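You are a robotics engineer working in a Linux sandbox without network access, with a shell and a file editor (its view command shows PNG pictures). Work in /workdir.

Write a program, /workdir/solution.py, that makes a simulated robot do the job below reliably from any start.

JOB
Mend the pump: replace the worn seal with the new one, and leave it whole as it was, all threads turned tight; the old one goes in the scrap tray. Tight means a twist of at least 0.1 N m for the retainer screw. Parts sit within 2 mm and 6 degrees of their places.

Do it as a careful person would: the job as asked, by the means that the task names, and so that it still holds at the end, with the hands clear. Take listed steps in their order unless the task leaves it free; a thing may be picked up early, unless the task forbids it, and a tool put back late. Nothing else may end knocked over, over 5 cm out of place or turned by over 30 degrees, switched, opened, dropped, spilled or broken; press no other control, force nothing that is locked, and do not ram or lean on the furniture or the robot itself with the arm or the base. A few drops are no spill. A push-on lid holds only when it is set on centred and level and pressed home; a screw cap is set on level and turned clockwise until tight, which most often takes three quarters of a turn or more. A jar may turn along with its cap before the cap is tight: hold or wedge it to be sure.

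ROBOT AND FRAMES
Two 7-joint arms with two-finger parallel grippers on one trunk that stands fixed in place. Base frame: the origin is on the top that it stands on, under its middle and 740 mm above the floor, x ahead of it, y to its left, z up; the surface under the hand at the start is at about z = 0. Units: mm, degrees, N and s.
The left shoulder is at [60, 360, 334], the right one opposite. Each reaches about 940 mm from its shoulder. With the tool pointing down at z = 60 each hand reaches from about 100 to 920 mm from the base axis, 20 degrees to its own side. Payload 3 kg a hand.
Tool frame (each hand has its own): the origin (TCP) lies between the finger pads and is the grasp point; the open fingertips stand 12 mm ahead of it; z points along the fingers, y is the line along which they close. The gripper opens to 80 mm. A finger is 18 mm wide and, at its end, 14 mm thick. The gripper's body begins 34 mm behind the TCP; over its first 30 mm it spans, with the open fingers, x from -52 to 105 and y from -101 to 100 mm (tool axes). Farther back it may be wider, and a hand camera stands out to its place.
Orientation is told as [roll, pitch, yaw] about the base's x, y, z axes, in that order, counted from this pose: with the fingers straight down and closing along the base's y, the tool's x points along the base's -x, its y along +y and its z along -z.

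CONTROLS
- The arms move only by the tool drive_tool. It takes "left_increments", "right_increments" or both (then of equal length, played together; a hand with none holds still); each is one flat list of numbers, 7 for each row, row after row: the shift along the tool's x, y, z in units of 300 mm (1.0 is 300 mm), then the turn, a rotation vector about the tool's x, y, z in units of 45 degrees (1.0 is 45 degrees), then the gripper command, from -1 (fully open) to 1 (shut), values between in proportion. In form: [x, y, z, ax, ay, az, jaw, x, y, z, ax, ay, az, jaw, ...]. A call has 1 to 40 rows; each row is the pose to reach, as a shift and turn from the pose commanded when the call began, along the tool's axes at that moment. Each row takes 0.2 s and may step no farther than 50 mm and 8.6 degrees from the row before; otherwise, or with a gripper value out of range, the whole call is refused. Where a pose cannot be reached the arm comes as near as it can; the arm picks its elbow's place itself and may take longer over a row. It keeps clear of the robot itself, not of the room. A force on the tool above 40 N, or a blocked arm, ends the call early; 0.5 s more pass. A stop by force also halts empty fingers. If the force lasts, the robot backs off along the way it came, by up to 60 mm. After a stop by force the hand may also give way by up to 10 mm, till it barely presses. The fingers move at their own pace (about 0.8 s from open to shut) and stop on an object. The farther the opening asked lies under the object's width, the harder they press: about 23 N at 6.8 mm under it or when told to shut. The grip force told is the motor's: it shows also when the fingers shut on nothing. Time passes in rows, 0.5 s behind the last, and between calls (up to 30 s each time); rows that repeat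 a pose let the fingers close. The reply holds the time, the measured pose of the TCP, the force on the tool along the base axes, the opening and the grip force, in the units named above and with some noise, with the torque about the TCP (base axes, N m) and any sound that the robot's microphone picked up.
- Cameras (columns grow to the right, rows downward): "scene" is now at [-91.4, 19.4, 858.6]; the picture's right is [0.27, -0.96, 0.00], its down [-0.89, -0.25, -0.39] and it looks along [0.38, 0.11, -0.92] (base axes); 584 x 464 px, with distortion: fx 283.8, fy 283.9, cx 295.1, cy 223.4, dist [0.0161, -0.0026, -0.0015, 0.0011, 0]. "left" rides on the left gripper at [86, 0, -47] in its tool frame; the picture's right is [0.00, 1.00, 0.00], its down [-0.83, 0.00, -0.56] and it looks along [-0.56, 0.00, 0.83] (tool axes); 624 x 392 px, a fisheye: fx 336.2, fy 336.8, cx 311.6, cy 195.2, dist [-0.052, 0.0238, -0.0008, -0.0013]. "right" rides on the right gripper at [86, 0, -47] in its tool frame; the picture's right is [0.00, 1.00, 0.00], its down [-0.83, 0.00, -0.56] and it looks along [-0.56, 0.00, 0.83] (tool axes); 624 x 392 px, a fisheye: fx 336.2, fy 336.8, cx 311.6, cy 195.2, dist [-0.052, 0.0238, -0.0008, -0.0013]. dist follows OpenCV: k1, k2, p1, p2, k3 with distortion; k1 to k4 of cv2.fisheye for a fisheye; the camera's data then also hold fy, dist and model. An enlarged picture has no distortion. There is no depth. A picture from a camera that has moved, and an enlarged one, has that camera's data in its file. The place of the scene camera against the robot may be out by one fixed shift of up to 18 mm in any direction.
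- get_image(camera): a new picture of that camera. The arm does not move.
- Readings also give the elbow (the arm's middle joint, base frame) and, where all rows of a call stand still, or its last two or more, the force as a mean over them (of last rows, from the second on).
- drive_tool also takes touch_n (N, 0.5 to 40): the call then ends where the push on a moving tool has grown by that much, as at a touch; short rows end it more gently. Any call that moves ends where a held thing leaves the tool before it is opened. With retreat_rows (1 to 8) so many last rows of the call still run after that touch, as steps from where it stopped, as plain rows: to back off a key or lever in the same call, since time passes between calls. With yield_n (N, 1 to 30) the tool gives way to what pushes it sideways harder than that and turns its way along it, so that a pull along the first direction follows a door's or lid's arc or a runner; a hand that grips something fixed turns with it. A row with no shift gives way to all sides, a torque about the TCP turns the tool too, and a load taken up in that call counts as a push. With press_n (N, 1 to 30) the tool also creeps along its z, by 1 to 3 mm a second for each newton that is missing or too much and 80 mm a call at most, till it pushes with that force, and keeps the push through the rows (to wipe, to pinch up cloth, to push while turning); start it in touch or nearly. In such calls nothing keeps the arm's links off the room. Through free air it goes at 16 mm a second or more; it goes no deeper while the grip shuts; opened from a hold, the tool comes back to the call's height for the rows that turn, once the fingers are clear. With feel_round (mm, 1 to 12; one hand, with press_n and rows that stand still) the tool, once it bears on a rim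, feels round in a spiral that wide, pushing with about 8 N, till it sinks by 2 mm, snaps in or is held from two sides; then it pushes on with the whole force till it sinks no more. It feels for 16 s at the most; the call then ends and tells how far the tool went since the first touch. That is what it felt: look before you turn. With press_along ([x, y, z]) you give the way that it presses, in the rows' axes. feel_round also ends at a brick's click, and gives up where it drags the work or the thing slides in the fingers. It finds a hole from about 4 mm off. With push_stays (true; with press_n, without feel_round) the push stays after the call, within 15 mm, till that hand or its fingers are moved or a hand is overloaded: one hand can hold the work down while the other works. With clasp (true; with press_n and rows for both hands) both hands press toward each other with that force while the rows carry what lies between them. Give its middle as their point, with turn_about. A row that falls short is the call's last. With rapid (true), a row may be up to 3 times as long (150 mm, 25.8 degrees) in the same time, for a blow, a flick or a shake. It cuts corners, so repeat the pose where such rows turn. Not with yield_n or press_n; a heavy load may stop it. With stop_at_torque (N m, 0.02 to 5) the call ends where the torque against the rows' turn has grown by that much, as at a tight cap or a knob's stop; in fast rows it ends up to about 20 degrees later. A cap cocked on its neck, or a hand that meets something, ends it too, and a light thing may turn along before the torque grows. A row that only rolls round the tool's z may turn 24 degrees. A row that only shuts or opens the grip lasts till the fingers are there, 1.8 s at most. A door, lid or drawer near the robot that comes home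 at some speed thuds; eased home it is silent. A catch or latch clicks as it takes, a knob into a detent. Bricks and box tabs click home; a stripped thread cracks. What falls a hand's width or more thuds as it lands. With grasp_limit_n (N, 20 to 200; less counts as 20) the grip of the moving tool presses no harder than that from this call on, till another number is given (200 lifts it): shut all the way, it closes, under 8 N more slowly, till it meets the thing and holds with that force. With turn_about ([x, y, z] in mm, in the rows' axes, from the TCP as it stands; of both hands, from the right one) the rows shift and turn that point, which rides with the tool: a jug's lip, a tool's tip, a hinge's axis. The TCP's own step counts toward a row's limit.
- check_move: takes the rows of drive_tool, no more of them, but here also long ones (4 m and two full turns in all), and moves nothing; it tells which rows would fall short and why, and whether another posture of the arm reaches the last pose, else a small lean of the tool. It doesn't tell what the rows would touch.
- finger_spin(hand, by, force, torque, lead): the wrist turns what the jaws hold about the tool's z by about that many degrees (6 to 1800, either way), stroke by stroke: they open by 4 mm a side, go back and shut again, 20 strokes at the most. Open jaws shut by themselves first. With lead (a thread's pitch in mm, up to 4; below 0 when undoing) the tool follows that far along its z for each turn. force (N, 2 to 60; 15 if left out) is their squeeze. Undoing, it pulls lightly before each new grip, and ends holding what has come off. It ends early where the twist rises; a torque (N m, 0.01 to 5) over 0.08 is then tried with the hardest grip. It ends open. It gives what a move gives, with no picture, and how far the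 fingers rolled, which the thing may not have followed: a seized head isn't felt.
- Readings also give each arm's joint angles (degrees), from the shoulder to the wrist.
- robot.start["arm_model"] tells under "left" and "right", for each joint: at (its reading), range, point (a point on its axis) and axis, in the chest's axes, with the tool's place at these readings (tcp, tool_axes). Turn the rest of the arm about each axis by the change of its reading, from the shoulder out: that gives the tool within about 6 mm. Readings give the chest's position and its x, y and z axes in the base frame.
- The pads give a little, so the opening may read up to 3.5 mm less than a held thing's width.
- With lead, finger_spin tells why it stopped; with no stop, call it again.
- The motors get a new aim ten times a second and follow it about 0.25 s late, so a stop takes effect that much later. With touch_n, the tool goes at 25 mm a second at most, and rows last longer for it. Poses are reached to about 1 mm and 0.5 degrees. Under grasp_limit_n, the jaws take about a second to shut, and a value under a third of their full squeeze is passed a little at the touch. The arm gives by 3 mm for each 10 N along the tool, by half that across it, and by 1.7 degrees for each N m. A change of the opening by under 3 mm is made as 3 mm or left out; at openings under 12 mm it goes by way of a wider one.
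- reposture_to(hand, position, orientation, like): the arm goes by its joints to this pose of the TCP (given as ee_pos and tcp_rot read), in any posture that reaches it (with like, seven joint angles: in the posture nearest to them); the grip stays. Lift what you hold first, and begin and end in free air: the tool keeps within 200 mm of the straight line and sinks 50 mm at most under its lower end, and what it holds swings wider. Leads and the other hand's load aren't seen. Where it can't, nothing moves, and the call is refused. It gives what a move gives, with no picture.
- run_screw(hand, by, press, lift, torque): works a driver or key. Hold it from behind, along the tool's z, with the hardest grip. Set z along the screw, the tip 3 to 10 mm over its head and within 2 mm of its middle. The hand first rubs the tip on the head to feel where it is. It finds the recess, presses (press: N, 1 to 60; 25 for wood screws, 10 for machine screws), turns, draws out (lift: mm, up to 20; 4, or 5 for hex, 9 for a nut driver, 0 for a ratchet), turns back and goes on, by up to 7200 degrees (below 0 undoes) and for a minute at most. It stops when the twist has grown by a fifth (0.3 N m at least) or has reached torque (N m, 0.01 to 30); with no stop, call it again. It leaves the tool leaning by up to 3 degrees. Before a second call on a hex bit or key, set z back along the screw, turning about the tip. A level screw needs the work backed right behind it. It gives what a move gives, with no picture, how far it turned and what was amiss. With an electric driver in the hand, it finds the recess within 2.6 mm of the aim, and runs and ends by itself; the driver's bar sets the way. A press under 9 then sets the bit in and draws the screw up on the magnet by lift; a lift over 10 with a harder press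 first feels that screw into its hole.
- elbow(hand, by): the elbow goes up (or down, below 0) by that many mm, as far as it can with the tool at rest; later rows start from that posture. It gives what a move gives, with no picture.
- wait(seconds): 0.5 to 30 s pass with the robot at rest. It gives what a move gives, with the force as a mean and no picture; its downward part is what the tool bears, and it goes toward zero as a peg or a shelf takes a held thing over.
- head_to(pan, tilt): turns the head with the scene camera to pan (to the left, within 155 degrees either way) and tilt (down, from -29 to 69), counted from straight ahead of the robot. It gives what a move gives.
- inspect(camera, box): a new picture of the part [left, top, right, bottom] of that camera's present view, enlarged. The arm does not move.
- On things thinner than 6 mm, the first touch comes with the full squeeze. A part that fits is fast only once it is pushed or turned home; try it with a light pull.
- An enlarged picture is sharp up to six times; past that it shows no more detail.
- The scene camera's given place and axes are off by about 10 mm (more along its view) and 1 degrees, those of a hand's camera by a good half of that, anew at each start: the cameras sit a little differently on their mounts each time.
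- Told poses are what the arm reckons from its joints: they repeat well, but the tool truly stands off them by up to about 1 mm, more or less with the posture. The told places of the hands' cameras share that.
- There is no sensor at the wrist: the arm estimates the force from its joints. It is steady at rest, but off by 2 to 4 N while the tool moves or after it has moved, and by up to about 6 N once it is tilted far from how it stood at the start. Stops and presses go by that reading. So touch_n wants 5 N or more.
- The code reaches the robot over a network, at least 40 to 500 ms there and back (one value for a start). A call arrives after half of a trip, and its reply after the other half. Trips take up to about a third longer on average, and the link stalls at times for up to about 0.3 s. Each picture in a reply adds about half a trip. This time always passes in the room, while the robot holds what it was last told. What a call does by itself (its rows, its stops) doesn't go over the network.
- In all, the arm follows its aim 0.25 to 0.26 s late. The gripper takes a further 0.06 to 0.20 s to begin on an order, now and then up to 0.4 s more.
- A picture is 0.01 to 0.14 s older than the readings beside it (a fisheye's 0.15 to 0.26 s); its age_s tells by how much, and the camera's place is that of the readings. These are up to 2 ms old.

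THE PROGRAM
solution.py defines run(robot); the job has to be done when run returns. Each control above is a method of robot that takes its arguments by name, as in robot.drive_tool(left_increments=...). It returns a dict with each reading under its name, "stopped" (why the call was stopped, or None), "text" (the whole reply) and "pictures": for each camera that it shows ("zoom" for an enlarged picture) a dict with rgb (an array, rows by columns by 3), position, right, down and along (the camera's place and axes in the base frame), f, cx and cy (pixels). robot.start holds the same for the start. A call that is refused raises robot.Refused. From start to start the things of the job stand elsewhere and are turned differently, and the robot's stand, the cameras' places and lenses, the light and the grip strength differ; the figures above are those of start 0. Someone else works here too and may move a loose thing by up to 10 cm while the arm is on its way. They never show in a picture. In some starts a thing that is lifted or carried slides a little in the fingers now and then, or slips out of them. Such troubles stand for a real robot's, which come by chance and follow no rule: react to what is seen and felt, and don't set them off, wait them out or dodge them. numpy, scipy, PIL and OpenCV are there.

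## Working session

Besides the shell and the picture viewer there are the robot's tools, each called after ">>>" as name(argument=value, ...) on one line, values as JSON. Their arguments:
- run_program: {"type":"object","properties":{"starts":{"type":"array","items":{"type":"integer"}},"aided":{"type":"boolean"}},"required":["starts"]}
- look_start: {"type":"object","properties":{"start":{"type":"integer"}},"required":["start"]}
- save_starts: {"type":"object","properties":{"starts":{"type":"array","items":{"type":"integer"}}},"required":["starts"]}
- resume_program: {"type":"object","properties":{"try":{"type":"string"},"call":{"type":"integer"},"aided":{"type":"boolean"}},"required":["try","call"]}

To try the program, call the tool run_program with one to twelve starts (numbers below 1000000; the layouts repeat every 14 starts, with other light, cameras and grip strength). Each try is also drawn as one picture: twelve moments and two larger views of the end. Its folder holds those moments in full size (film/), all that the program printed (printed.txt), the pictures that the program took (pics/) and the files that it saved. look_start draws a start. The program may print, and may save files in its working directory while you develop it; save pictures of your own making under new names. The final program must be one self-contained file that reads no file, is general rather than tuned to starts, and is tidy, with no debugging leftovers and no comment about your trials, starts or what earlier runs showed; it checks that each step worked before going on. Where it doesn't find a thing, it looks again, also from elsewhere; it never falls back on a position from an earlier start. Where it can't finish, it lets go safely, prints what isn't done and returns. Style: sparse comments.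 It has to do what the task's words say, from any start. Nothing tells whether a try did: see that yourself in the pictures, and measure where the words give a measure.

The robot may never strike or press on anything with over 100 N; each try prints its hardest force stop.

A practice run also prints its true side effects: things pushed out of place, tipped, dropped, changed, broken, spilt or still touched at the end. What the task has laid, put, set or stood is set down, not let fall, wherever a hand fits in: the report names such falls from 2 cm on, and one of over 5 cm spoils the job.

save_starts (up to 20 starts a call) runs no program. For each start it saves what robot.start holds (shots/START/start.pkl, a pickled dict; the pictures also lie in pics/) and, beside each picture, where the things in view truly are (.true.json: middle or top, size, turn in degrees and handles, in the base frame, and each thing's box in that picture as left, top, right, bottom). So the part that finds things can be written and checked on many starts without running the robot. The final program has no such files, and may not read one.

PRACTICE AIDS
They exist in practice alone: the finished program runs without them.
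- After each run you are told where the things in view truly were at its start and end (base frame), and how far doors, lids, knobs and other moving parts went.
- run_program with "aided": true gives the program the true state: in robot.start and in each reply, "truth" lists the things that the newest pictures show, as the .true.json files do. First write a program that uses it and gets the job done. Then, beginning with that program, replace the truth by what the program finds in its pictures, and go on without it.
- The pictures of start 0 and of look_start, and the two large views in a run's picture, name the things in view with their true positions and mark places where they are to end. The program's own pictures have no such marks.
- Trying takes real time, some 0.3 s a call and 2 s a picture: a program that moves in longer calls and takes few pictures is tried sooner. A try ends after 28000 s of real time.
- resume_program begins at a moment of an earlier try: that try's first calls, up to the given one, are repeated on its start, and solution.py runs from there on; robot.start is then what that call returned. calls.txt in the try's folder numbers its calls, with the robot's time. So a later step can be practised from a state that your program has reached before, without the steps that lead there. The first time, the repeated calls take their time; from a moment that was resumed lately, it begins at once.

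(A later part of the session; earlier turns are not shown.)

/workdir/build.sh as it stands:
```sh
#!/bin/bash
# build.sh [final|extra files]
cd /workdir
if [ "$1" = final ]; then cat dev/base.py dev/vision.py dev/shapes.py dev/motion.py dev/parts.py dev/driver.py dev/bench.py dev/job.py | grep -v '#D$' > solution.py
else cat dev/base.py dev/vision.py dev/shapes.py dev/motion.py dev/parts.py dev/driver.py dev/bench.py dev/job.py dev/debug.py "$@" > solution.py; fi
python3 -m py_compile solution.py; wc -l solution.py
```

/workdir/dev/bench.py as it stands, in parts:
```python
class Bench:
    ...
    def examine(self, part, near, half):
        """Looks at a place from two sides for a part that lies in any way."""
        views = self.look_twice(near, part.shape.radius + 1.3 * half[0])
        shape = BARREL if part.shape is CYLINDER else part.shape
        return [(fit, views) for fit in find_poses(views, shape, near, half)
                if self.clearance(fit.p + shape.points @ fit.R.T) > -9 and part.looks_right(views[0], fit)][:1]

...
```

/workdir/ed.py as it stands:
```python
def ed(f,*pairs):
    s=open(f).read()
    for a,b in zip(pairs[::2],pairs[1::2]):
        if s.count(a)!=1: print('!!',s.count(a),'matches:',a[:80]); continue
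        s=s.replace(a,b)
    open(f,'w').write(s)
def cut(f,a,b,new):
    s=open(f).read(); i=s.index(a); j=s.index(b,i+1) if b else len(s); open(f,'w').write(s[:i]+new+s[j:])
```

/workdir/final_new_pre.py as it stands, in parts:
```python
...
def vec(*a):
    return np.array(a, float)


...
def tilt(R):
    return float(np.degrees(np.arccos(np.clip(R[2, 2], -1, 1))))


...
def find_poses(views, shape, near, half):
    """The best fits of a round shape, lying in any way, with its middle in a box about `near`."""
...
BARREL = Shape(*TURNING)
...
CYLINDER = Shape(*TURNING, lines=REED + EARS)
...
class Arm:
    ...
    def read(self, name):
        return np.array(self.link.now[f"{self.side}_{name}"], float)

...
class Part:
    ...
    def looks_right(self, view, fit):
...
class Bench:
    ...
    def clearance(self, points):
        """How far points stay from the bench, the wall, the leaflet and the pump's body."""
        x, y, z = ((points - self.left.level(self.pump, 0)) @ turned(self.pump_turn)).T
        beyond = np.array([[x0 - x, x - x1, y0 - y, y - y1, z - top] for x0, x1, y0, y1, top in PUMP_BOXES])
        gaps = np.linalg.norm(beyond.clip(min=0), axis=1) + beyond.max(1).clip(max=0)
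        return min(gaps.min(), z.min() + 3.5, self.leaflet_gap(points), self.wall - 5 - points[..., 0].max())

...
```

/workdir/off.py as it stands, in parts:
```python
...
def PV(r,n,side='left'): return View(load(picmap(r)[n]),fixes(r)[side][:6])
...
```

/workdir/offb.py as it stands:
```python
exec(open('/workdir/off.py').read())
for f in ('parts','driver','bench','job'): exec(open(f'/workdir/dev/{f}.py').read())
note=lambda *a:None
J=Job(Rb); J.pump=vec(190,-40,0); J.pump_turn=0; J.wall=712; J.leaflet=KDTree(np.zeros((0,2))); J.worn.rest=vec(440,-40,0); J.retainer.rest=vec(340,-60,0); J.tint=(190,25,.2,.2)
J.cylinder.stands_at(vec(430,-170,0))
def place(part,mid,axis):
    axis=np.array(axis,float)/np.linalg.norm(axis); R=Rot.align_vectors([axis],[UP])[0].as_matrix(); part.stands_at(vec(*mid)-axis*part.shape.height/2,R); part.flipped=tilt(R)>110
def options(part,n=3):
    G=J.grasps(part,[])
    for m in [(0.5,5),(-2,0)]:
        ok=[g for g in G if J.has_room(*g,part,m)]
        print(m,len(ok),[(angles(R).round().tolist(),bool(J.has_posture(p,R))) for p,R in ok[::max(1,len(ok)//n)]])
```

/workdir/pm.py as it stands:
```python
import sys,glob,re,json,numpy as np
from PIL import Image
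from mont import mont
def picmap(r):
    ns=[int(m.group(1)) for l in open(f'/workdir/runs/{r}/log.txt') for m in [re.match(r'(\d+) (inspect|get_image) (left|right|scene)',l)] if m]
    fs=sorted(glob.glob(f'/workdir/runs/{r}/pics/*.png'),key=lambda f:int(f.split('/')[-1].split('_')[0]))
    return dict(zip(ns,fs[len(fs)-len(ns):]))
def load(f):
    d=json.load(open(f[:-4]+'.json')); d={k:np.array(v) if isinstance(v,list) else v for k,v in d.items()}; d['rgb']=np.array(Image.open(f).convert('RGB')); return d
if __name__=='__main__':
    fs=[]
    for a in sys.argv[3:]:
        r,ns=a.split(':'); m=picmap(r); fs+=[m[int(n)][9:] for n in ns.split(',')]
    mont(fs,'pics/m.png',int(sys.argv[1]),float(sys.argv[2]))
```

```bash
cd /workdir; uptime; nproc; sed -n '/^14[5-9] /,/^16[0-3] /p' runs/069_start8403/log.txt | cut -c1-230 | head -40; sed -n '/^199 /,/^206 /p' runs/069_start8403/log.txt | cut -c1-200; ls runs/069_start8403/pics | tail -50 | tr '\n' ' '; grep -n "def find_poses" -A42 dev/vision.py; cat dev/parts.py; ls -la --time-style=full-iso runs/069_start*/log.txt
```

```text
 07:05:36 up 22:00,  0 users,  load average: 0.18, 0.19, 0.14
2
145 drive l 285.8 [189.4, -41.4, 198.2] [0.1, -0.1, 120.5] F [-0.3, 0.9, 1.9] Tz -0.06 g 44.8 0.1 q [72, -9, 1, 151, 0, 38, -168]   
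146 inspect left
   fit146 RETAINER 2 [189.3 -40.8 132.6] [0.2 0.1 0. ] tilt 0 yaw 0.0 score 0.73
   fit146 RETAINER 2 [189.3 -40.8 132.6] [-0.  0.  0.] tilt 0 yaw 0.0 score 0.73
147 drive l 287.5 [189.3, -41.1, 188.3] [0.0, -0.1, 120.5] F [0.2, -0.9, 3.1] Tz -0.06 g 44.8 0.0 q [71, -7, 1, 151, 0, 36, -168]   
148 drive l 290.2 [189.1, -40.5, 153.7] [0.2, 0.3, 120.5] F [0.5, 2.0, 3.4] Tz 0.07 g 44.8 0.1 q [71, -2, 1, 153, 0, 29, -168] {'touch_n': 12}  
149 drive l 291.9 [189.2, -40.4, 153.5] [0.2, 0.3, 120.0] F [0.4, 2.2, 2.8] Tz 0.09 g 25.0 23.2 q [71, -2, 1, 153, 0, 29, -168] {'grasp_limit_n': 25}  
      T: retainer screw ([189.0, -40.0, 143.0], -57.0, 0)
150 drive l 295.8 [189.3, -40.9, 170.4] [0.2, 0.3, 120.0] F [0.3, 0.0, 1.4] Tz -0.01 g 25.0 22.9 q [71, -5, 1, 152, 0, 32, -168]   
      T: seal retainer ([190.0, -41.0, 156.0], -90.0, 0); retainer screw ([190.0, -41.0, 154.0], -57.0, 0)
151 inspect left
   fit151 LIP 3 [188.9 -41.  129.9] [-0.3 -0.2 -1. ] tilt 0 yaw -60.0 score 0.86
   fit151 LIP 3 [188.6 -41.5 146.9] [-0.6 -0.8 -1. ] tilt 0 yaw -60.0 score 0.2
   >>151 stays 0.86 0.2
152 drive l 297.7 [189.1, -40.8, 192.7] [0.2, 0.3, 120.0] F [0.2, -1.0, 0.2] Tz -0.12 g 25.0 23.2 q [71, -8, 1, 152, 0, 36, -168]   
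      T: seal retainer ([189.0, -40.0, 178.0], -90.0, 0); retainer screw ([189.0, -41.0, 177.0], -57.0, 0)
   >>152 held retainer 0 0 False
153 check_move every row is in reach
   >>153 chosen [339. -60.  22.] [  0.   0. 120.] 46 0
154 drive l 299.1 [195.1, -41.0, 199.9] [0.2, 0.3, 120.0] F [2.0, 0.5, 1.8] Tz -0.12 g 25.0 23.1 q [70, -9, 1, 151, 0, 38, -169]   
      T: seal retainer ([196.0, -41.0, 186.0], -90.0, 0); retainer screw ([196.0, -41.0, 184.0], -57.0, 0)
   >>154 !!! INJECT edge [ 12.  -2. 200.]
155 drive l 300.3 [222.9, -45.8, 200.1] [-0.1, 0.3, 120.3] F [-0.5, 1.7, 1.5] Tz -0.12 g 79.9 0.1 q [69, -7, -1, 148, 0, 38, -171]   
      T: seal retainer ([200.0, -42.0, 146.0], -90.0, 0); retainer screw ([201.0, -42.0, 147.0], -57.0, 3)
   >>155 !!! dropped retainer [222.9 -45.8 200.1]
156 drive l 301.4 [222.3, -45.2, 219.6] [-0.2, 0.4, 120.3] F [-0.7, -0.8, -0.7] Tz -0.07 g 79.9 0.1 q [69, -9, 0, 148, 0, 41, -171]   
   >>156 !!! search retainer
157 drive r 304.0 [489.6, -399.9, 400.1] [0.0, 0.0, 35.0] F [-0.6, 2.0, -3.3] Tz 0.22 g 41.9 40.1 q [4, -23, -9, 132, -4, 71, -37]   
      T: electric cross ([487.0, -401.0, 362.0], 125.0, 6)
158 drive l 305.7 [319.0, -81.0, 230.1] [0.1, 0.3, 128.8] F [0.0, 0.3, 2.5] Tz -0.05 g 79.9 0.1 q [64, 2, -4, 133, 0, 45, -172]   
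      T: electric cross ([488.0, -401.0, 362.0], 125.0, 6)
159 drive l 308.6 [319.1, -81.3, 230.6] [0.0, 25.2, -175.0] F [-0.7, -0.1, 2.3] Tz -0.02 g 79.9 0.1 q [65, 0, -1, 138, -38, 40, -81]   
160 drive l 310.5 [279.7, -100.1, 349.5] [-0.2, 25.2, -179.9] F [-1.0, 0.4, 1.4] Tz 0.0 g 79.9 0.0 q [75, -11, -4, 131, -30, 55, -92]   
199 check_move every row is in reach
   >>199 chosen [ 185. -117.  240.] [   0.   25. -132.] 46 0
200 drive l 383.1 [184.3, -116.8, 240.2] [0.1, 24.9, -131.6] F [0.2, 1.4, 0.8] Tz -0.08 g 79.9 0.2 q [78, 6, 4, 124, -21, 68, -39]   
      T: electric cross ([487.0, -401.0, 362.0], 125.0, 6)
201 inspect left
      T: electric cross ([488.0, -401.0, 362.0], 125.0, 6)
202 check_move every row is in reach
   >>202 chosen [228. -12. 240.] [   0.   25. -132.] 46 0
203 drive l 385.3 [229.0, -12.0, 239.5] [0.1, 24.8, -131.6] F [0.0, -0.2, 0.6] Tz 0.03 g 79.9 0.0 q [73, -9, 1, 142, -24, 62, -44]   
204 inspect left
   >>204 place [189. -31. 130.] [3.6, 3.2, -1.3]
205 drive l 394.7 [318.8, -81.1, 230.5] [0.0, 25.0, -125.6] F [-1.1, 0.2, 0.6] Tz -0.17 g 79.9 0.1 q [68, 8, -2, 123, -24, 64, -46]   
206 drive l 398.6 [319.2, -80.8, 229.5] [0.0, 30.1, 131.3] F [0.6, -1.4, 1.9] Tz -0.06 g 79.9 0.0 q [58, -3, -4, 150, -41, 4, -134]   
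153_zoom.json 153_zoom.png 166_zoom.json 166_zoom.png 177_zoom.json 177_zoom.png 179_zoom.json 179_zoom.png 185_zoom.json 185_zoom.png 196_left.json 196_left.png 201_zoom.json 201_zoom.png 204_zoom.json 204_zoom.png 210_zoom.json 210_zoom.png 213_zoom.json 213_zoom.png 219_zoom.json 219_zoom.png 222_zoom.json 222_zoom.png 229_zoom.json 229_zoom.png 234_zoom.json 234_zoom.png 239_zoom.json 239_zoom.png 243_zoom.json 243_zoom.png 247_left.json 247_left.png 252_left.json 252_left.png 275_left.json 275_left.png 281_left.json 281_left.png 286_left.json 286_left.png 294_zoom.json 294_zoom.png 301_right.json 301_right.png 302_zoom.json 302_zoom.png 304_zoom.json 304_zoom.png 208:def find_poses(views, shape, near, half):
209-    """The best fits of a round shape, lying in any way, with its middle in a box about `near`."""
210-    grid = near + np.stack(np.meshgrid(*[np.arange(-h, h + 1, 2.0) for h in half]), -1)
211-    shrink = [1 / view.scale(near) for view in views]
212-    fields = [cv2.resize(view.edges((0.7 + shape.radius / 40) / k), None, fx=k, fy=k, interpolation=cv2.INTER_AREA)
213-              for view, k in zip(views, shrink)]
214-    places = [(view.project(grid) + 0.5) * k - 0.5 for view, k in zip(views, shrink)]
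215-    guesses, middle, size = [], shape.height / 2, int(np.hypot(shape.radius, shape.height / 2) * 1.2) + 2
216-    for n in range(240):
217-        R, total = leaning(137.5 * n, np.degrees(np.arccos(1 - n / 119.5)), 0) @ DOWN, 0
218-        for view, k, field, uv in zip(views, shrink, fields, places):
219-            points, wanted = shape.edges(view, near - R[:, 2] * middle, R)
220-            offsets = view.project(near + (points - UP * middle) @ R.T) - view.project(near)
221-            columns, rows = np.rint(offsets * k + size).clip(0, 2 * size).astype(int).T
222-            stamp = np.zeros((2 * size + 1, 2 * size + 1, 2), np.float32)
223-            np.add.at(stamp, (rows, columns), wanted / max(len(points), 12))
224-            met = sum(cv2.filter2D(field[..., c], -1, stamp[..., c], borderType=cv2.BORDER_CONSTANT) for c in (0, 1))
225-            total = total + sample(met, uv, cv2.BORDER_CONSTANT)
226-        guesses.append((total.max(), grid.reshape(-1, 3)[total.argmax()] - R[:, 2] * middle, R))
227-    fits = []
228-    while guesses and len(fits) < 8:
229-        _, p, R = max(guesses, key=lambda guess: guess[0])
230-        guesses = [guess for guess in guesses if guess[2][:, 2] @ R[:, 2] < 0.93]
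231-        rough = Fit(views, shape, p, [6, 6, 6, 14, 14], R, middle)
232-        fits.append(Fit(views, shape, rough.p, [3, 3, 3, 6, 6], rough.R, middle))
233-    return sorted(fits, key=lambda fit: (0.35 - fit.score) * fit.count)


class Part:
    """A loose part: the place and axes of its foot, and its grips (width, height) from the top and from the foot."""

    def __init__(self, name, shape, grips, seat, clear, shut_to=0, limit=25, sure=7):
        self.name, self.shape, self.grips, self.seat, self.clear = name, shape, grips, seat, clear
        self.shut_to, self.limit, self.sure = shut_to, limit, sure
        self.size = np.hypot(2 * shape.radius, shape.height)
        self.rest, self.fell = None, False
        self.stands_at(None)

    width = property(lambda self: self.grips[self.flipped][0])
    opening = property(lambda self: min(self.width + 19, 80))
    contact = property(lambda self: self.p + self.R[:, 2] * self.grips[self.flipped][1])
    middle = property(lambda self: self.p + self.R[:, 2] * self.shape.height / 2)
    points = property(lambda self: self.p + self.shape.points @ self.R.T)
    post = property(lambda self: (self.middle, self.shape.rims[0][0] + 1, self.points[:, 2].max()))
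    face = property(lambda self: self.R @ FLIP if self.flipped else self.R)

    def stands_at(self, p, R=np.eye(3)):
        self.p, self.R, self.strayed, self.flipped, self.views = p, R, False, False, []

    def seen_by(self, arm):
        return arm.zoom(self.middle, self.size / 2 + 12)

    def spun(self, views, fit):
        """A fit's axes, with the cylinder's turn about its own axis read from its ears and reed."""
        spins = range(-90, 90, 10) if self.shape is CYLINDER else ()
        fits = [Fit(views, TRIM, fit.p, [1, 1, 1, 0, 0, 6], fit.R @ turned(spin)) for spin in spins]
        return max((spun for spun in fits if spun.clarity > 0), key=lambda spun: spun.clarity, default=fit).R

    def looks_right(self, view, fit):
        body = stroke(UP * 2, UP * 24) if self.shape is SCREW else circle(16, 3)
        colours = view.colours(fit.p + body @ fit.R.T)
        shade = np.median(colours.max(-1)) / np.median(view.rgb.max(-1))
        if self.shape in (CYLINDER, SCREW):
            return self.shape is CYLINDER or shade < 0.7
        if tinted(colours, *ORANGE).mean() > 0.5:
            return self.name == "new seal"
        return shade < 1.25 if self.name == "worn seal" else self.name == "retainer" and shade > 0.75

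    def attach(self, arm):
        self.offset, self.turn = (self.p - arm.p) @ arm.R, arm.R.T @ self.R

    def track(self, arm):
        self.p, self.R = arm.p + arm.R @ self.offset, arm.R @ self.turn

    def tool_pose(self, p, R):
        tool = R @ self.turn.T
        return p - tool @ self.offset, tool

    def resting_pose(self, spot, R):
        """Where the tool, turned to R, is when the part in it comes down on a spot."""
        middle = R @ (self.offset + self.turn[:, 2] * self.shape.height / 2)
        return spot - at_height(middle, ((self.offset + self.shape.points @ self.turn.T) @ R[2]).min()), R


@cache
def hand_outline(opening):
    """Points of the fingers and of the gripper's body, in the tool frame."""
    fingers = [(x, side * (opening / 2 + y), z) for x in np.linspace(-9, 9, 5) for side in (1, -1)
               for y, z in ((0, 12), (7, 12), (14, 12), (0, -8), (18, -8), (0, -24), (28, -24))]
    body = [(side * x, y, z) for x, z in ((21, -34), (32, -100)) for side in (1, -1) for y in range(-100, 101, 20)]
    body += [(x, y, z) for x, z in ((-52, -34), (-52, -75), (95, -40), (105, -56)) for y in (-17, 0, 17)]
    return np.array(fingers), np.vstack([body] + [circle(55, z)[::8] for z in (-120, -180, -240)])
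-rw-r--r-- 1 agent agent 50355 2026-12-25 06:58:10.289833770 +0000 runs/069_start8403/log.txt
-rw-r--r-- 1 agent agent 74801 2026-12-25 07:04:52.700986707 +0000 runs/069_start8405/log.txt
-rw-r--r-- 1 agent agent 52114 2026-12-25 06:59:24.385176168 +0000 runs/069_start8412/log.txt
```

```bash
cd /workdir; python3 -c "
import pickle,numpy as np
np.set_printoptions(suppress=True,precision=2)
F=pickle.load(open('runs/069_start8403/fits.pkl','rb'))
for f in F:
    if f['n']==204: print(f['shape'],f['spread'][0],f['fp'].round(1),round(np.degrees(np.arccos(f['fR'][2,2]))),round(f['score'],2))
"; python3 -c "
from PIL import Image
a=[Image.open('runs/069_start8403/pics/%d_zoom.png'%n) for n in (239,243)]
m=Image.new('RGB',(sum(i.width for i in a),max(i.height for i in a)));x=0
for i in a: m.paste(i,(x,0));x+=i.width
m.save('/tmp/m.png')"; cat offc.py | head -40; sed -n 1,40p dev/shapes.py
```

```text
RETAINER 6 [203.1   1.8 116.7] 100 0.53
RETAINER 3 [202.7   1.9 116.7] 100 0.67
RETAINER 6 [206.4   7.7 132.4] 78 0.47
RETAINER 3 [206.4   7.7 132.4] 79 0.52
RETAINER 6 [201.6  15.2 125.1] 103 0.5
RETAINER 3 [201.5  15.2 125.1] 104 0.52
RETAINER 6 [203.7   2.7 130.8] 95 0.55
RETAINER 3 [203.4   3.2 131.6] 94 0.64
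RETAINER 6 [197.7   2.6  93.7] 82 0.56
RETAINER 3 [197.7   2.5  94. ] 82 0.63
RETAINER 6 [197.9  20.3  97.3] 113 0.49
RETAINER 3 [198.1  21.   94.3] 112 0.61
RETAINER 6 [192.4  12.8 102. ] 111 0.35
RETAINER 3 [192.2  12.8 102.3] 112 0.31
RETAINER 6 [202.1   8.7 100.2] 124 0.33
RETAINER 3 [202.2   8.8 100.2] 124 0.38
exec(open('/workdir/offb.py').read())
import time
A=J.left
class Fake(Arm):
    q=property(lambda s:s._q); p=property(lambda s:s.pose_at(s._q)[0]); R=property(lambda s:s.pose_at(s._q)[1])
    def can_reach(s,way):
        lo,hi=np.transpose(s.model['range']); return all(np.all((q>lo)&(q<hi)) for q in s.postures_along(s.q,s.steps(way,15)))
A.__class__=Fake
def th(p,R):
    end=J.round_shoulder(J.towards(p),340) if J.far(p) else J.pump+[130,-40,230]
    A._q=A.posture(*J.moved(p,R,end)); J.n+=1
J.turn_hand=th; J.retainer.stands_at(vec(340,-60,0))
def grid(xs,ys):
  for y in ys:
    row=[]
    for x in xs:
        place(J.worn,(x,y,4.2),(0,0,1)); J.n=0; t=time.time()
        try: p,R=J.choose(J.grasps(J.worn,[]),J.worn); row.append(f'{yaw_of(R):5.0f}/{180-tilt(R):2.0f}/{J.n}/{time.time()-t:.0f}s')
        except Trouble: row.append(f'   none /{J.n}/{time.time()-t:.0f}s')
    print(y,*row)
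def lookgrid(xs,ys,z=21):
  J.travel=lambda p,R: setattr(J,'last',(p,R)); A.zoom=lambda *a:J.last
  for y in ys:
    row=[]
    for x in xs:
        near=vec(x,y,z); J.n=0; s=''
        try:
            for p,R in J.look_down(near,40):
                e=p+R@CAMERA; d=(near-e)@R; down=np.degrees(np.arctan2(d@[-.83,0,-.56],d@[-.56,0,.83])); side=np.degrees(np.arctan2(d[1],d@[-.56,0,.83])); s+=f'{down:3.0f},{side:3.0f} '
            s=f'{yaw_of(R):4.0f}:'+s
        except Trouble: s='none'
        row.append(f'{s:21s}|')
    print(f'{y:5d}',*row)


BLUE, GREEN, RED, ORANGE = (222, 22, 0.45), (134, 20, 0.45), (357, 14, 0.5), (28, 18, 0.22)
REED = [circle(5, 48.4, (0, 10), (0, 180)), circle(5, 48.4, (0, -10), (180, 360)),
        stroke((5, -10, 48.4), (5, 10, 48.4), 0.9), stroke((-5, -10, 48.4), (-5, 10, 48.4), 0.9)]
EAR = [stroke((27, 10, 0), (41, 10, 0)), stroke((27, -10, 0), (41, -10, 0)), stroke((43, -8, 0), (43, 8, 0)),
       circle(3.4, 0, (34, 0))]
EARS = [line * [side, 1, 1] + UP * z for line in EAR for side in (1, -1) for z in (0, 7)]
FINS = [(28.5, z) for z in (14.7, 16.8, 20.7, 22.8, 26.7, 28.8, 32.7, 34.8, 38.7)]
TURNING = ([(26, 47), (25, 48), (26, 42.2), (25.9, 0), (24, 0), (22, 2.2)] + FINS,
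           [(0, 28.5, 14.7, 38.7), (0, 26, 14, 47), (0, 25, 14, 48), (22.1, 26, 2.2, 15), (24.1, 26, 0, 3)])
BARREL = Shape(*TURNING)
TRIM = Shape(rings=TURNING[1], lines=REED + EARS)
CYLINDER = Shape(*TURNING, lines=REED + EARS)
PISTON = Shape([(10.1, 4.2), (11, 3.2), (3.8, 4.2), (2.8, 3.2)], [(3.8, 10.4, 0, 4.2), (3, 11, 0, 3.2)])
SEAL = Shape([(20.75, 8.5), (11.25, 2), (19.7, 8.2), (21.35, 1.2), (11.25, 0)],
             [(19.8, 21.4, 0, 7.5), (19.8, 20.8, 0, 8.4), (11.3, 21.4, 0, 2)])
LIP = Shape(lines=[circle(r, z, arc=(-65, 66)) for r, z in ((20.75, 8.5), (19.7, 8.2), (21.35, 1.2))])
RETAINER = Shape([(19.35, 5.9), (12.6, 15), (19.1, 0.5), (12.1, 0), (11.3, 0.8)],
                 [(12.2, 19.3, 0.6, 5.9), (0, 12.7, 3.5, 15)], [(12.6, 6, 15)])
SCREW = Shape([(5.4, 24.7), (4.4, 26), (5.4, 21.8), (2, 0)], [(0, 2.5, 0, 23), (0, 5.4, 21.8, 25)],
              [(2.5, 1, 20.5), (2.5, 2, 21.5), (5.4, 22, 24.5)])
CORNERS = [(42, 57, 0), (-42, 57, 0), (-42, -57, 0), (42, -57, 0)]
TRAY = Shape(lines=[stroke(CORNERS[k - 1], CORNERS[k], 3.5) for k in range(4)])
HOLE = Shape([(5.5, 0), (3.5, -2.6)])
HEAD = Shape([(5.4, -0.9), (4.4, 0.4)])
BIT = Shape(lines=[stroke((0, 2.85, 9), (0, 2.85, 20), 1.7), stroke((0, -2.85, 9), (0, -2.85, 20), 1.7),
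                   circle(2.85, 9, arc=(-70, 71)), circle(2.85, 9, arc=(-60, 61))])


def find_reed(view, near, half=35):
    """The blue valve reed on the cylinder's top: the patch that keeps its shape at the most thresholds."""
    rgb, grid = view.plan(near, half, 0.15)
    blue = cv2.GaussianBlur((rgb[..., 2] - rgb[..., 1]) / (rgb[..., 2] + rgb[..., 1] + 0.02), (0, 0), 1.5)
    found = [blob for level in np.arange(-0.02, 0.16, 0.015) for blob in blobs(blue > level, grid, 15)
             if 25 < blob.length < 35 and 2.5 < blob.length / blob.width < 3.6]
    same = max(([b for b in found if distance(a.centre, b.centre) < 2] for a in found), key=len, default=None)
    return same and same[(len(same) - 1) // 2]
```

View /tmp/m.png

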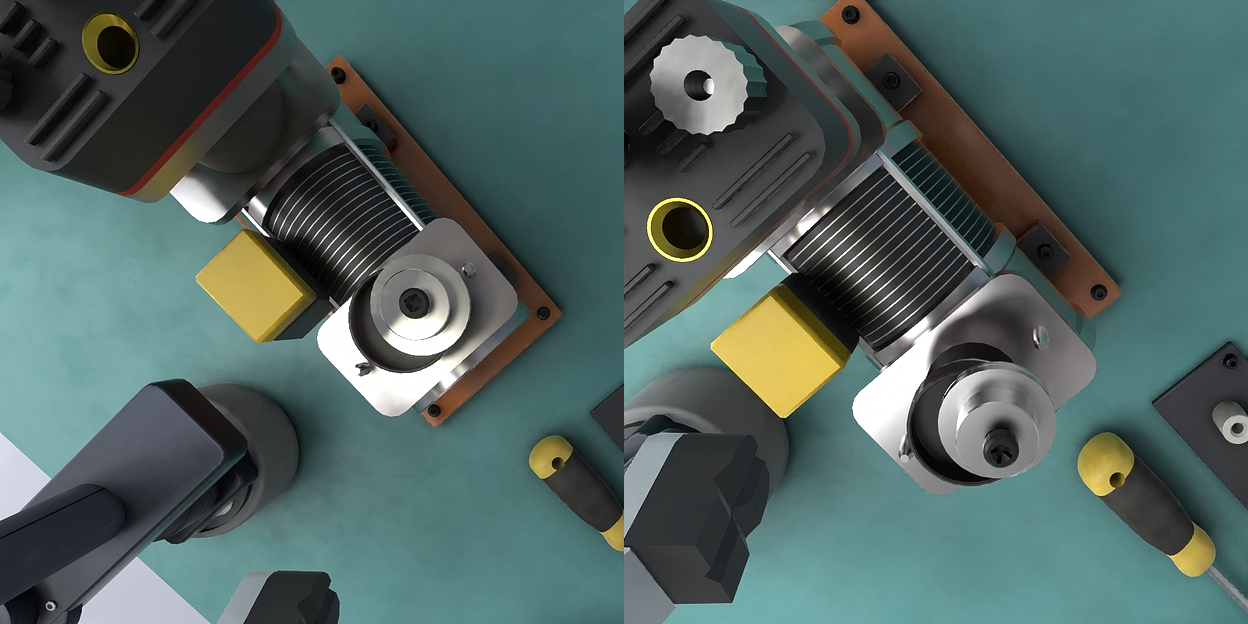

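```bash
cd /workdir; cat off.py; cat recal.py | head -30; cat offb.py | head -30
```

```text
import pickle
exec(open('/workdir/dev/base.py').read()); exec(open('/workdir/dev/motion.py').read())
class Rb: start=pickle.load(open('/workdir/shots/0/start.pkl','rb'))
link=Link(Rb); L,Rt=Arm(link,'left'),Arm(link,'right')
np.set_printoptions(suppress=True,precision=1,linewidth=150)
exec(open('/workdir/dev/vision.py').read())
from mont import mont
def shots(r): return pickle.load(open(f'/workdir/runs/{r}/shots.pkl','rb'))
def u8(x): return (np.clip(x,0,1)*255).astype(np.uint8)
def TT(s,name):
    t=s['truth'][name]; return vec(*(t.get('centre') or t['top']))
R12=[f'012_start{k}' for k in (0,1,2,7,11,12)]
FIX=pickle.load(open('/workdir/dev/fix.pkl','rb'))
def VW(r,s): return View(s['pic'],FIX[r,s['side']][:6])
exec(open('/workdir/dev/shapes.py').read())
def overlay(v,shape,f,col=(0,255,0),im=None):
    im=u8(np.sqrt(v.rgb)).copy() if im is None else im; P,_=shape.visible(f.R.T@(v.eye-f.p))
    for u in v.project(f.p+P@f.R.T): cv2.circle(im,tuple(int(round(a)) for a in np.clip(u,-9999,9999)),1,col,-1)
    return im
from scipy.ndimage import maximum_filter
def accum(items,rs,zs,arcs=((-176,176),(-95,95),(85,275)),top=10):
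    for arc in arcs:
        A=0
        for v,p,R in items:
            fld=cv2.GaussianBlur(edge_field(v.blurred(1.2)),(0,0),1.2)*3
            a=np.radians(bearing(R.T@(v.eye-p))+np.linspace(*arc,48))
            d=np.c_[np.cos(a),np.sin(a),0*a]@R.T; t=np.c_[-np.sin(a),np.cos(a),0*a]@R.T
            P=p+rs[None,:,None,None]*d+zs[:,None,None,None]*R[:,2]
            uv=v.project(P); w=v.project(P+t*.1)-uv; db=2*np.arctan2(w[...,0],-w[...,1])
            m=sample(fld,uv); A=A+(m[...,0]*np.cos(db)+m[...,1]*np.sin(db)).mean(-1)/len(items)
        pk=sorted(np.argwhere(A==maximum_filter(A,5)),key=lambda p:-A[tuple(p)])[:top]
        print(arc,len(items),' '.join(f'({rs[j]:.2f},{zs[i]:.1f}){A[i,j]:.2f}' for i,j in pk))
from pm import picmap,load
import re,glob
def fixes(r): return {m.group(1):np.array(eval(m.group(2))) for m in re.finditer(r'cal (\w+) (\[.*?\])',open(f'/workdir/runs/{r}/log.txt').read())}
def PV(r,n,side='left'): return View(load(picmap(r)[n]),fixes(r)[side][:6])
def SV(s): return View(s['pic'],s['fix'])
def pairs():
    P={}
    for k in (0,1,3,4,5,6):
        S=[s for s in shots(f'021_start{k}') if s['tag']=='pair']
        for a,b in zip(S[::2],S[1::2]): P[k,a['name']]=([SV(a),SV(b)],a['truth'][a['name']])
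    return P
# recal(run) -> {'left':x9,'right':x9}: calibration replayed from a run's saved pictures
import glob, json
def recal(r):
    zs=sorted(glob.glob(f'/workdir/runs/{r}/pics/*_zoom.png'))
    pics=[load(f) for f in zs[:16]]
    hand=[p for p in pics if p['position'][2]<600]
    out={}; mark=vec(190,-40,158.4)
    sc=[p for p in pics if p['position'][2]>600][-1]
    for c in ([190,-40],[190,-90],[140,-90]):
        b=find_reed(View(sc),vec(*c,158.4))
        if b: mark=b.centre; break
    it=iter(hand); z=mark[2]
    for side,st in (('right',RIGHT_SIGHTINGS),('left',LEFT_SIGHTINGS)):
        a=Arm(link,side); a.go=lambda *x,**k:None; a.zoom=lambda p,r,a=a:View(next(it),a.fix,a.gain)
        top,_=a.calibrate(at_height(mark,z),st); mark=top; out[side]=np.r_[a.fix,top]
    return out
exec(open('/workdir/off.py').read())
for f in ('parts','driver','bench','job'): exec(open(f'/workdir/dev/{f}.py').read())
note=lambda *a:None
J=Job(Rb); J.pump=vec(190,-40,0); J.pump_turn=0; J.wall=712; J.leaflet=KDTree(np.zeros((0,2))); J.worn.rest=vec(440,-40,0); J.retainer.rest=vec(340,-60,0); J.tint=(190,25,.2,.2)
J.cylinder.stands_at(vec(430,-170,0))
def place(part,mid,axis):
    axis=np.array(axis,float)/np.linalg.norm(axis); R=Rot.align_vectors([axis],[UP])[0].as_matrix(); part.stands_at(vec(*mid)-axis*part.shape.height/2,R); part.flipped=tilt(R)>110
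def options(part,n=3):
    G=J.grasps(part,[])
    for m in [(0.5,5),(-2,0)]:
        ok=[g for g in G if J.has_room(*g,part,m)]
        print(m,len(ok),[(angles(R).round().tolist(),bool(J.has_posture(p,R))) for p,R in ok[::max(1,len(ok)//n)]])
```

```bash
cd /workdir; python3 - <<'E'
from ed import *
ed('dev/vision.py','guesses.append((total.max(), grid','guesses.append((total.max() + (n == 0), grid','"""The best fits of a round shape, lying in any way, with its middle in a box about `near`."""','"""The best fits of a round shape, upright or lying in any way, with its middle in a box about `near`."""')
E
grep -n "cal " runs/069_start8403/log.txt | head -3; grep -n "class View" -A16 dev/vision.py; for f in runs/06*/log.txt runs/05[0-9]*/log.txt; do awk -v f=$f '/!!! search/{s=$0; sub(/.*search /,"",s)} /place \[.* 1[23][0-9]\.\]/{print f, s, $0}' $f; done | cut -c1-150 | tail -70
```

```text
15:   >>12 cal right [3.992, -0.571, -5.431, 0.046, -0.79, -0.209, 190.731, -40.372, 157.863] 0.05
30:   >>26 cal left [-0.077, -5.372, 7.193, 0.188, 0.878, -0.236, 189.408, -40.554, 159.297] 0.37
3:class View:
4-    """A picture and its camera; `fix` corrects the camera's place and axes, `gain` its colour cast."""
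5-
6-    def __init__(self, picture, fix=np.zeros(6), gain=1.0):
7-        self.picture, self.fix, self.gain = picture, fix, gain
8-        self.rgb = (picture["rgb"] / 255 * gain).astype(np.float32) if "rgb" in picture else None
9-        axes = Rot.from_matrix([picture["right"], picture["down"], picture["along"]]).as_matrix()
10-        self.eye = picture["position"] + fix[:3] @ axes
11-        self.axes = Rot.from_rotvec(fix[3:], degrees=True).as_matrix() @ axes
12-        self.f = vec(picture["f"], picture.get("fy", picture["f"]))
13-        self.middle = vec(picture["cx"], picture["cy"])
14-
15-    def project(self, points):
16-        c = (np.asarray(points, float) - self.eye) @ self.axes.T
17-        xy = c[..., :2] / np.maximum(c[..., 2:], 1e-3)
18-        if "dist" in self.picture:
19-            k, r = self.picture["dist"], np.linalg.norm(xy, axis=-1, keepdims=True) + 1e-9
runs/061_start26/log.txt new seal    >>160 place [141. -81. 126.] [6.1, 4.2]
runs/061_start26/log.txt new seal    >>208 place [141. -81. 126.] []
runs/061_start8411/log.txt new seal    >>236 place [189. -80. 127.] [6.7, 5.4]
runs/066_start40/log.txt new seal    >>136 place [140. -81. 126.] [4.9, 3.6]
runs/066_start8412/log.txt new seal    >>187 place [140. -80. 126.] [4.2]
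runs/067_start8402/log.txt new seal    >>259 place [190. -80. 127.] []
runs/067_start8404/log.txt retainer    >>192 place [189. -30. 129.] [8.4]
runs/067_start8404/log.txt retainer    >>210 place [189. -30. 129.] [9.1]
runs/067_start8404/log.txt retainer    >>228 place [189. -30. 129.] [9.0]
runs/067_start8404/log.txt retainer    >>246 place [189. -30. 129.] [8.1]
runs/067_start8404/log.txt retainer    >>267 place [189. -30. 129.] [9.5]
runs/067_start8404/log.txt retainer    >>287 place [189. -30. 129.] [9.0]
runs/067_start8404/log.txt retainer    >>305 place [189. -30. 129.] [9.2]
runs/067_start8404/log.txt retainer    >>323 place [189. -30. 129.] [8.6]
runs/067_start8404/log.txt retainer    >>344 place [189. -30. 129.] [9.0]
runs/067_start8404/log.txt retainer    >>362 place [189. -30. 129.] [9.2]
runs/068_start8404/log.txt retainer    >>17 place [189. -30. 129.] [9.3]
runs/068_start8404/log.txt retainer    >>35 place [189. -30. 129.] [9.0]
runs/069_start8403/log.txt retainer    >>204 place [189. -31. 130.] [3.6, 3.2, -1.3]
runs/069_start8405/log.txt retainer    >>185 place [191. -32. 130.] []
runs/069_start8405/log.txt retainer    >>268 place [191. -32. 130.] []
```

```bash
cd /workdir; cat > /tmp/op.py <<'E'
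import sys
exec(open('/workdir/offb.py').read())
cases=[('069_start8403','retainer',204,(189,-31,130)),('069_start8405','retainer',185,(191,-32,130)),('069_start8405','retainer',268,(191,-32,130)),('067_start8402','new',259,(190,-80,127)),('067_start8402','worn',259,(190,-80,127)),('067_start8402','retainer',259,(190,-80,129)),('061_start26','worn',208,(141,-81,126)),('061_start26','retainer',208,(141,-81,129)),('061_start8411','worn',236,(189,-80,127)),('066_start40','worn',136,(140,-81,126)),('069_start8403','cylinder',204,(189,-31,146)),('067_start8404','cylinder',192,(189,-30,146))]
for r,name,n,near in cases[int(sys.argv[1])::2]:
    pmx=picmap(r); m=max(k for k in pmx if k<n)
    views=[PV(r,m),PV(r,n)]; part=getattr(J,name); J.pump=vec(near[0],near[1]-10,0)
    shape = BARREL if part.shape is CYLINDER else part.shape
    out=[(f.p.round().tolist(),round(tilt(f.R)),round(float(f.clarity),1),bool(J.clearance(f.p+shape.points@f.R.T)>-9),bool(part.looks_right(views[0],f))) for f in find_poses(views,shape,vec(*near),[56,56,32])]
    print(r,name,n,'ACC',[o for o in out if o[3] and o[4]][:2],'UP',[o for o in out if o[1]<12][:1],flush=True)
E
(timeout 150 python3 /tmp/op.py 0 & timeout 150 python3 /tmp/op.py 1; wait) 2>&1 | tail -20
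```

```text
069_start8405 retainer 185 ACC [] UP []
069_start8403 retainer 204 ACC [([200.0, -42.0, 141.0], 2, 9.0, True, True)] UP [([200.0, -42.0, 141.0], 2, 9.0, True, True)]
067_start8402 new 259 ACC [] UP []
069_start8405 retainer 268 ACC [] UP []
067_start8402 retainer 259 ACC [([191.0, -91.0, 132.0], 171, 5.5, True, True), ([191.0, -91.0, 132.0], 163, 5.2, True, True)] UP []
067_start8402 worn 259 ACC [([190.0, -91.0, 132.0], 173, 7.0, True, True), ([190.0, -91.0, 132.0], 171, 6.8, True, True)] UP []
061_start26 worn 208 ACC [([141.0, -47.0, 126.0], 86, 4.8, True, True), ([180.0, -30.0, 114.0], 91, 4.8, True, True)] UP [([137.0, -91.0, 109.0], 11, 0.6, True, False)]
061_start26 retainer 208 ACC [] UP [([139.0, -90.0, 98.0], 4, 1.2, False, True)]
066_start40 worn 136 ACC [([140.0, -48.0, 128.0], 80, 4.9, True, True)] UP []
061_start8411 worn 236 ACC [([216.0, -24.0, 107.0], 75, 6.5, True, True), ([186.0, -21.0, 111.0], 89, 5.9, True, True)] UP []
067_start8404 cylinder 192 ACC [] UP [([215.0, -38.0, 88.0], 6, 2.7, False, True)]
069_start8403 cylinder 204 ACC [([208.0, -6.0, 124.0], 90, 9.5, True, True)] UP [([199.0, -37.0, 86.0], 11, 4.9, False, True)]
```

```bash
cd /workdir; for f in runs/0[4-6]*/log.txt; do awk -v f=$f '/!!! search/{s=$0; sub(/.*search /,"",s)} />>[0-9]* place /{l=$0} /!!! found cylinder/{print f, l, $0}' $f; done | sed 's/  */ /g' | cut -c1-200 | tail -30; sed -n '/^437 /,/^461 /p' runs/069_start8405/log.txt | grep -v "T:" | cut -c1-200 | grep -v check_move | sed -n '1,6p;20,40p'
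```

```text
runs/042_start146/log.txt >>58 place [448. -83. 24.] [14.3] >>59 !!! found cylinder [436.5 -83.6 24.9] 180 0.7 ([436.0, -83.0, 24.0], 180)
runs/042_start146/log.txt >>120 place [ 423. -160. 24.] [14.8] >>121 !!! found cylinder [ 429.8 -169.4 26.3] 2 0.68 ([429.0, -169.0, 24.0], 0)
runs/043_start151/log.txt >>56 place [ 424. -223. 25.] [15.6] >>57 !!! found cylinder [ 433.3 -224.1 26.2] 0 0.78 ([434.0, -224.0, 24.0], 0)
runs/044_start171/log.txt >>448 place [ 411. -170. 24.] [17.5] >>449 !!! found cylinder [ 419.3 -171.5 25.6] 1 0.79 ([418.0, -172.0, 24.0], 0)
runs/045_start182/log.txt >>56 place [190. -31. 146.] [12.2] >>57 !!! found cylinder [188.6 -40.1 135.3] 6 0.62 ([190.0, -40.0, 134.0], 0)
runs/045_start182/log.txt >>312 place [ 415. -170. 23.] [13.1] >>313 !!! found cylinder [ 426.2 -171.1 24.6] 1 0.65 ([425.0, -171.0, 24.0], 0)
runs/045_start182/log.txt >>328 place [ 477. -117. 23.] [13.3] >>329 !!! found cylinder [ 490.5 -118.5 24.4] 0 0.65 ([490.0, -119.0, 24.0], 0)
runs/045_start186/log.txt >>57 place [189. -31. 146.] [13.0] >>58 !!! found cylinder [188.5 -39.9 136. ] 3 0.66 ([190.0, -40.0, 134.0], 0)
runs/048_start7007/log.txt >>58 place [ 344. -122. 24.] [17.3] >>59 !!! found cylinder [ 340.7 -120.8 26.1] 1 0.78 ([340.0, -120.0, 24.0], 0)
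runs/055_start8401/log.txt >>293 place [ 422. -168. 22.] [16.2] >>294 !!! found cylinder [ 432.2 -168.9 23.9] 0 0.79 ([431.0, -169.0, 24.0], 0)
runs/055_start8405/log.txt >>343 place [ 403. -170. 23.] [15.2] >>344 !!! found cylinder [ 409.8 -169.7 24.9] 1 0.7 ([408.0, -170.0, 24.0], 0)
runs/055_start8411/log.txt >>54 place [189. -80. 146.] [13.0] >>55 !!! found cylinder [188. -86.2 133.1] 10 0.64 ([190.0, -90.0, 134.0], 0)
runs/067_start8401/log.txt >>62 place [ 242. -126. 24.] [14.4] >>63 !!! found cylinder [ 245.9 -119.1 24.8] 180 0.67 ([247.0, -119.0, 24.0], 180)
runs/067_start8401/log.txt >>114 place [438. 56. 24.] [12.4] >>115 !!! found cylinder [434.9 56.3 24.8] 180 0.59 ([434.0, 57.0, 24.0], 180)
runs/067_start8401/log.txt >>137 place [392. 28. 24.] [13.9] >>138 !!! found cylinder [393.6 25.8 24.8] 180 0.69 ([394.0, 26.0, 24.0], 180)
runs/067_start8401/log.txt >>160 place [377. -38. 24.] [14.7] >>161 !!! found cylinder [370.7 -32.9 34.4] 111 0.62 ([371.0, -32.0, 33.0], 113)
runs/067_start8401/log.txt >>189 place [443. 72. 24.] [13.7] >>190 !!! found cylinder [442.3 87.5 34.4] 111 0.59 ([442.0, 88.0, 33.0], 113)
runs/067_start8401/log.txt >>238 place [ 422. -164. 24.] [16.6] >>239 !!! found cylinder [ 429. -170.2 24.8] 0 0.75 ([430.0, -171.0, 24.0], 0)
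runs/067_start8401/log.txt >>260 place [ 422. -165. 24.] [17.1] >>261 !!! found cylinder [ 428.9 -170.3 24.8] 0 0.77 ([430.0, -171.0, 24.0], 0)
runs/067_start8402/log.txt >>56 place [ 384. -194. 24.] [16.5] >>57 !!! found cylinder [ 377.7 -191.9 25. ] 0 0.74 ([378.0, -192.0, 24.0], 0)
runs/067_start8403/log.txt >>59 place [ 374. -103. 23.] [13.8] >>60 !!! found cylinder [ 377.3 -105.5 24.4] 180 0.69 ([378.0, -106.0, 24.0], 180)
runs/067_start8403/log.txt >>129 place [ 424. -162. 23.] [5.9, 18.5] >>130 !!! found cylinder [ 429.1 -169.3 24.4] 0 0.82 ([430.0, -171.0, 24.0], 0)
runs/067_start8404/log.txt >>58 place [ 343. -122. 22.] [17.3] >>59 !!! found cylinder [ 338.9 -121.3 23.6] 0 0.78 ([339.0, -123.0, 24.0], 0)
runs/067_start8407/log.txt >>57 place [359. -46. 23.] [8.6] >>58 !!! found cylinder [350.2 -38.4 29. ] 89 0.44 ([351.0, -38.0, 29.0], 90)
runs/067_start8407/log.txt >>88 place [ 435. -175. 23.] [9.5] >>89 !!! found cylinder [ 425. -165.6 33. ] 90 0.48 ([425.0, -165.0, 29.0], 90)
runs/067_start8410/log.txt >>61 place [ 317. -104. 24.] [17.7] >>62 !!! found cylinder [ 311.3 -101.9 25.1] 0 0.79 ([313.0, -104.0, 24.0], 0)
runs/067_start8411/log.txt >>56 place [ 317. -157. 24.] [15.1] >>57 !!! found cylinder [ 307.3 -150.9 24.8] 0 0.7 ([307.0, -155.0, 24.0], 0)
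runs/067_start8412/log.txt >>60 place [ 266. -157. 25.] [16.2] >>61 !!! found cylinder [ 259.6 -154.1 25.9] 0 0.73 ([261.0, -155.0, 24.0], 0)
runs/069_start8403/log.txt >>57 place [ 468. -153. 24.] [9.4] >>58 !!! found cylinder [ 457.4 -145.6 29.5] 89 0.47 ([459.0, -145.0, 29.0], 90)
runs/069_start8412/log.txt >>59 place [ 268. -156. 24.] [16.2] >>60 !!! found cylinder [ 259.3 -153.3 25. ] 0 0.74 ([260.0, -155.0, 24.0], 0)
437 drive l 814.3 [319.1, -81.1, 229.9] [-26.7, 34.7, -130.4] F [2.2, 1.5, -1.4] Tz 0.25 g 30.3 0.1 q [70, 25, -4, 100, -14, 96, -53]   
   >>438 chosen [308. -80.  26.] [ -27.   34. -132.] 40 0
439 drive l 816.5 [307.4, -79.9, 70.2] [-27.5, 34.5, -131.8] F [-0.5, 1.0, 1.0] Tz 0.07 g 30.3 0.0 q [70, 39, -4, 103, -13, 79, -50]   
440 inspect left
   fit440 SCREW 5 [323.4 -67.   -6.3] [ 6.7 -1.3 -9.5] tilt 80 yaw -33.6 score 0.2
   fit440 SCREW 5 [322.5 -67.1  -8.1] [-0.9 -0.1 -1.8] tilt 84 yaw -34.9 score 0.17
   >>451 !!! found screw [311.9 -77.7   4.9] 84 0.72 ([311.0, -77.0, 4.0], 82)
452 drive l 834.9 [319.3, -80.8, 229.7] [-0.1, 24.9, -164.5] F [-0.5, -0.1, -0.3] Tz -0.1 g 30.3 0.1 q [64, 1, 1, 135, -36, 46, -74]   
453 drive l 837.7 [319.4, -81.0, 230.2] [-25.3, 31.0, -127.9] F [2.7, 1.9, 0.1] Tz 0.23 g 30.3 0.0 q [69, 23, -5, 102, -11, 92, -54]   
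   >>454 chosen [308. -81.  26.] [ -26.   31. -129.] 40 1
455 drive l 839.8 [307.1, -81.0, 70.6] [-25.9, 31.0, -129.0] F [1.0, 0.7, 0.9] Tz 0.01 g 30.3 0.1 q [69, 37, -4, 105, -11, 76, -50]   
456 inspect left
   fit456 SCREW 5 [316.1 -65.2   2.9] [-0.8  0.6 -0.7] tilt 82 yaw -18.6 score 0.47
   fit456 SCREW 5 [315.9 -65.3   2. ] [-0.3 -0.2 -0.9] tilt 82 yaw -18.5 score 0.48
457 drive l 841.4 [307.2, -80.9, 61.1] [-25.9, 31.0, -129.5] F [-0.6, 1.7, 1.4] Tz 0.16 g 30.3 0.2 q [69, 38, -4, 105, -11, 75, -50]   
458 drive l 843.1 [307.4, -81.2, 50.5] [-26.2, 31.0, -129.5] F [1.0, 0.3, 2.2] Tz 0.29 g 30.3 0.0 q [69, 40, -4, 104, -11, 74, -50] {'touch_n': 12} stopped in row 5 (left hand): the force on the tool 
459 drive l 844.2 [307.0, -80.8, 51.0] [-26.1, 31.0, -129.5] F [1.4, -1.6, 3.0] Tz 0.3 g 30.3 0.0 q [69, 40, -4, 104, -11, 74, -50]   
   >>459 !!! grasp failed screw [ 0.  -0.3 25.2]
460 drive l 845.5 [306.8, -80.9, 70.6] [-25.6, 30.7, -129.2] F [1.7, 0.7, 0.3] Tz 0.17 g 30.3 0.0 q [69, 37, -4, 105, -11, 75, -50]   
Traceback (most recent call last):
  File "solution.py", line 1711, in run
    todo[0][1]()
    ~~~~~~~~~~^^
  File "solution.py", line 1666, in fit_retainer
    self.carry(self.screw, self.install)
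    ~~~~~~~~~~^^^^^^^^^^^^^^^^^^^^^^^^^^
  File "solution.py", line 1785, in carry
```

```bash
cd /workdir; python3 - <<'E'
from ed import *
ed('dev/bench.py','''        """Looks at a place from two sides for a part that lies in any way."""''','''        """Looks at a place from two sides for a part that lies in any way, though not on edge on the pump."""''',
'''        return [(fit, views) for fit in find_poses(views, shape, near, half)
                if self.clearance''','''        fits = [fit for fit in find_poses(views, shape, near, half) if near[2] < 100 or abs(tilt(fit.R) - 90) > 20]
        return [(fit, views) for fit in fits
                if self.clearance''')
E
./build.sh final; cp solution.py final_070.py; awk 'length>120' solution.py | wc -l; python3 -m pyflakes solution.py 2>/dev/null; grep -nE "note\(|log\(|truth|open\(|pickle|DBG" solution.py; grep -n "look_down\|look_twice" solution.py; grep -n "def find_fallen" -A28 solution.py; python3 -c "print([s%14 for s in (56000,56001,56002,56003,56004,56006,56007,56008,56010,56011,56012,56013)])"
```

```text
1687 solution.py
0
438:def in_the_open(view, tint, place, radius):
1288:                if fresh and possible and in_the_open(view, self.tint, place, part.size / 2):
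816:                handle = find_handle(self.job.look_down(handle[0], 130, [aside]), handle[0], 130)
1234:    def look_down(self, near, radius, asides, frames=()):
1242:    def look_twice(self, near, radius):
1246:        first = self.look_down(near, radius, [out + across / 2 + inward * by for by in (0, 45, 90, 135)])
1249:        return [first, self.look_down(near, radius, asides, [self.left.R])]
1262:        views = self.look_twice(near, part.shape.radius + 1.3 * half[0])
811:    def find_fallen(self, near):
812-        for view, _ in self.job.lookouts(near):
813-            handle = find_handle(view, self.left.level(view.eye, 38), 450)
814-            if handle:
815-                aside = (self.job.worn.rest - handle[0]) * 0.25 * (not self.job.far(handle[0]))
816-                handle = find_handle(self.job.look_down(handle[0], 130, [aside]), handle[0], 130)
817-            if handle:
818-                return handle
819-        return None
820-
821-    def pick_up(self, middle, tipwards):
822-        """Lifts the lying driver with the left hand; tells whether it can be handed over, and where it is held."""
823-        job, arm = self.job, self.left
824-        leans = sorted(product((2, 25, -25, 45, -45), (0, 22, -22)), key=lambda lean: abs(lean[0]) + 2 * abs(lean[1]))
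825-        grips = [(arm.level(middle + tipwards * along, 22 + 0.4 * abs(roll)),
826-                  frame(bearing(tipwards), 0, roll) @ DOWN @ frame(turn, pitch))
827-                 for (pitch, roll), along, turn in product(leans, (42, 15, -15, -42), (180, 0))]
828-        arm.opening = self.opening
829-        p, R = job.choose(grips, self)
830-        job.travel(p + UP * 120, R)
831-        arm.go(p, R, step=5, touch_n=14)
832-        good = R is grips[0][1] and distance(arm.p, p) < 5
833-        if arm.p[2] < p[2] + 20:
834-            arm.grip(0, 22)
835-        if arm.holds(42):
836-            arm.grip(0)
837-        arm.go(arm.p + R[:, 2] * 70 / R[2, 2], step=6, rest=3)
838-        return good and arm.holds(42), (p - middle) @ tipwards
839-
[0, 1, 2, 3, 4, 6, 7, 8, 10, 11, 12, 13]
```

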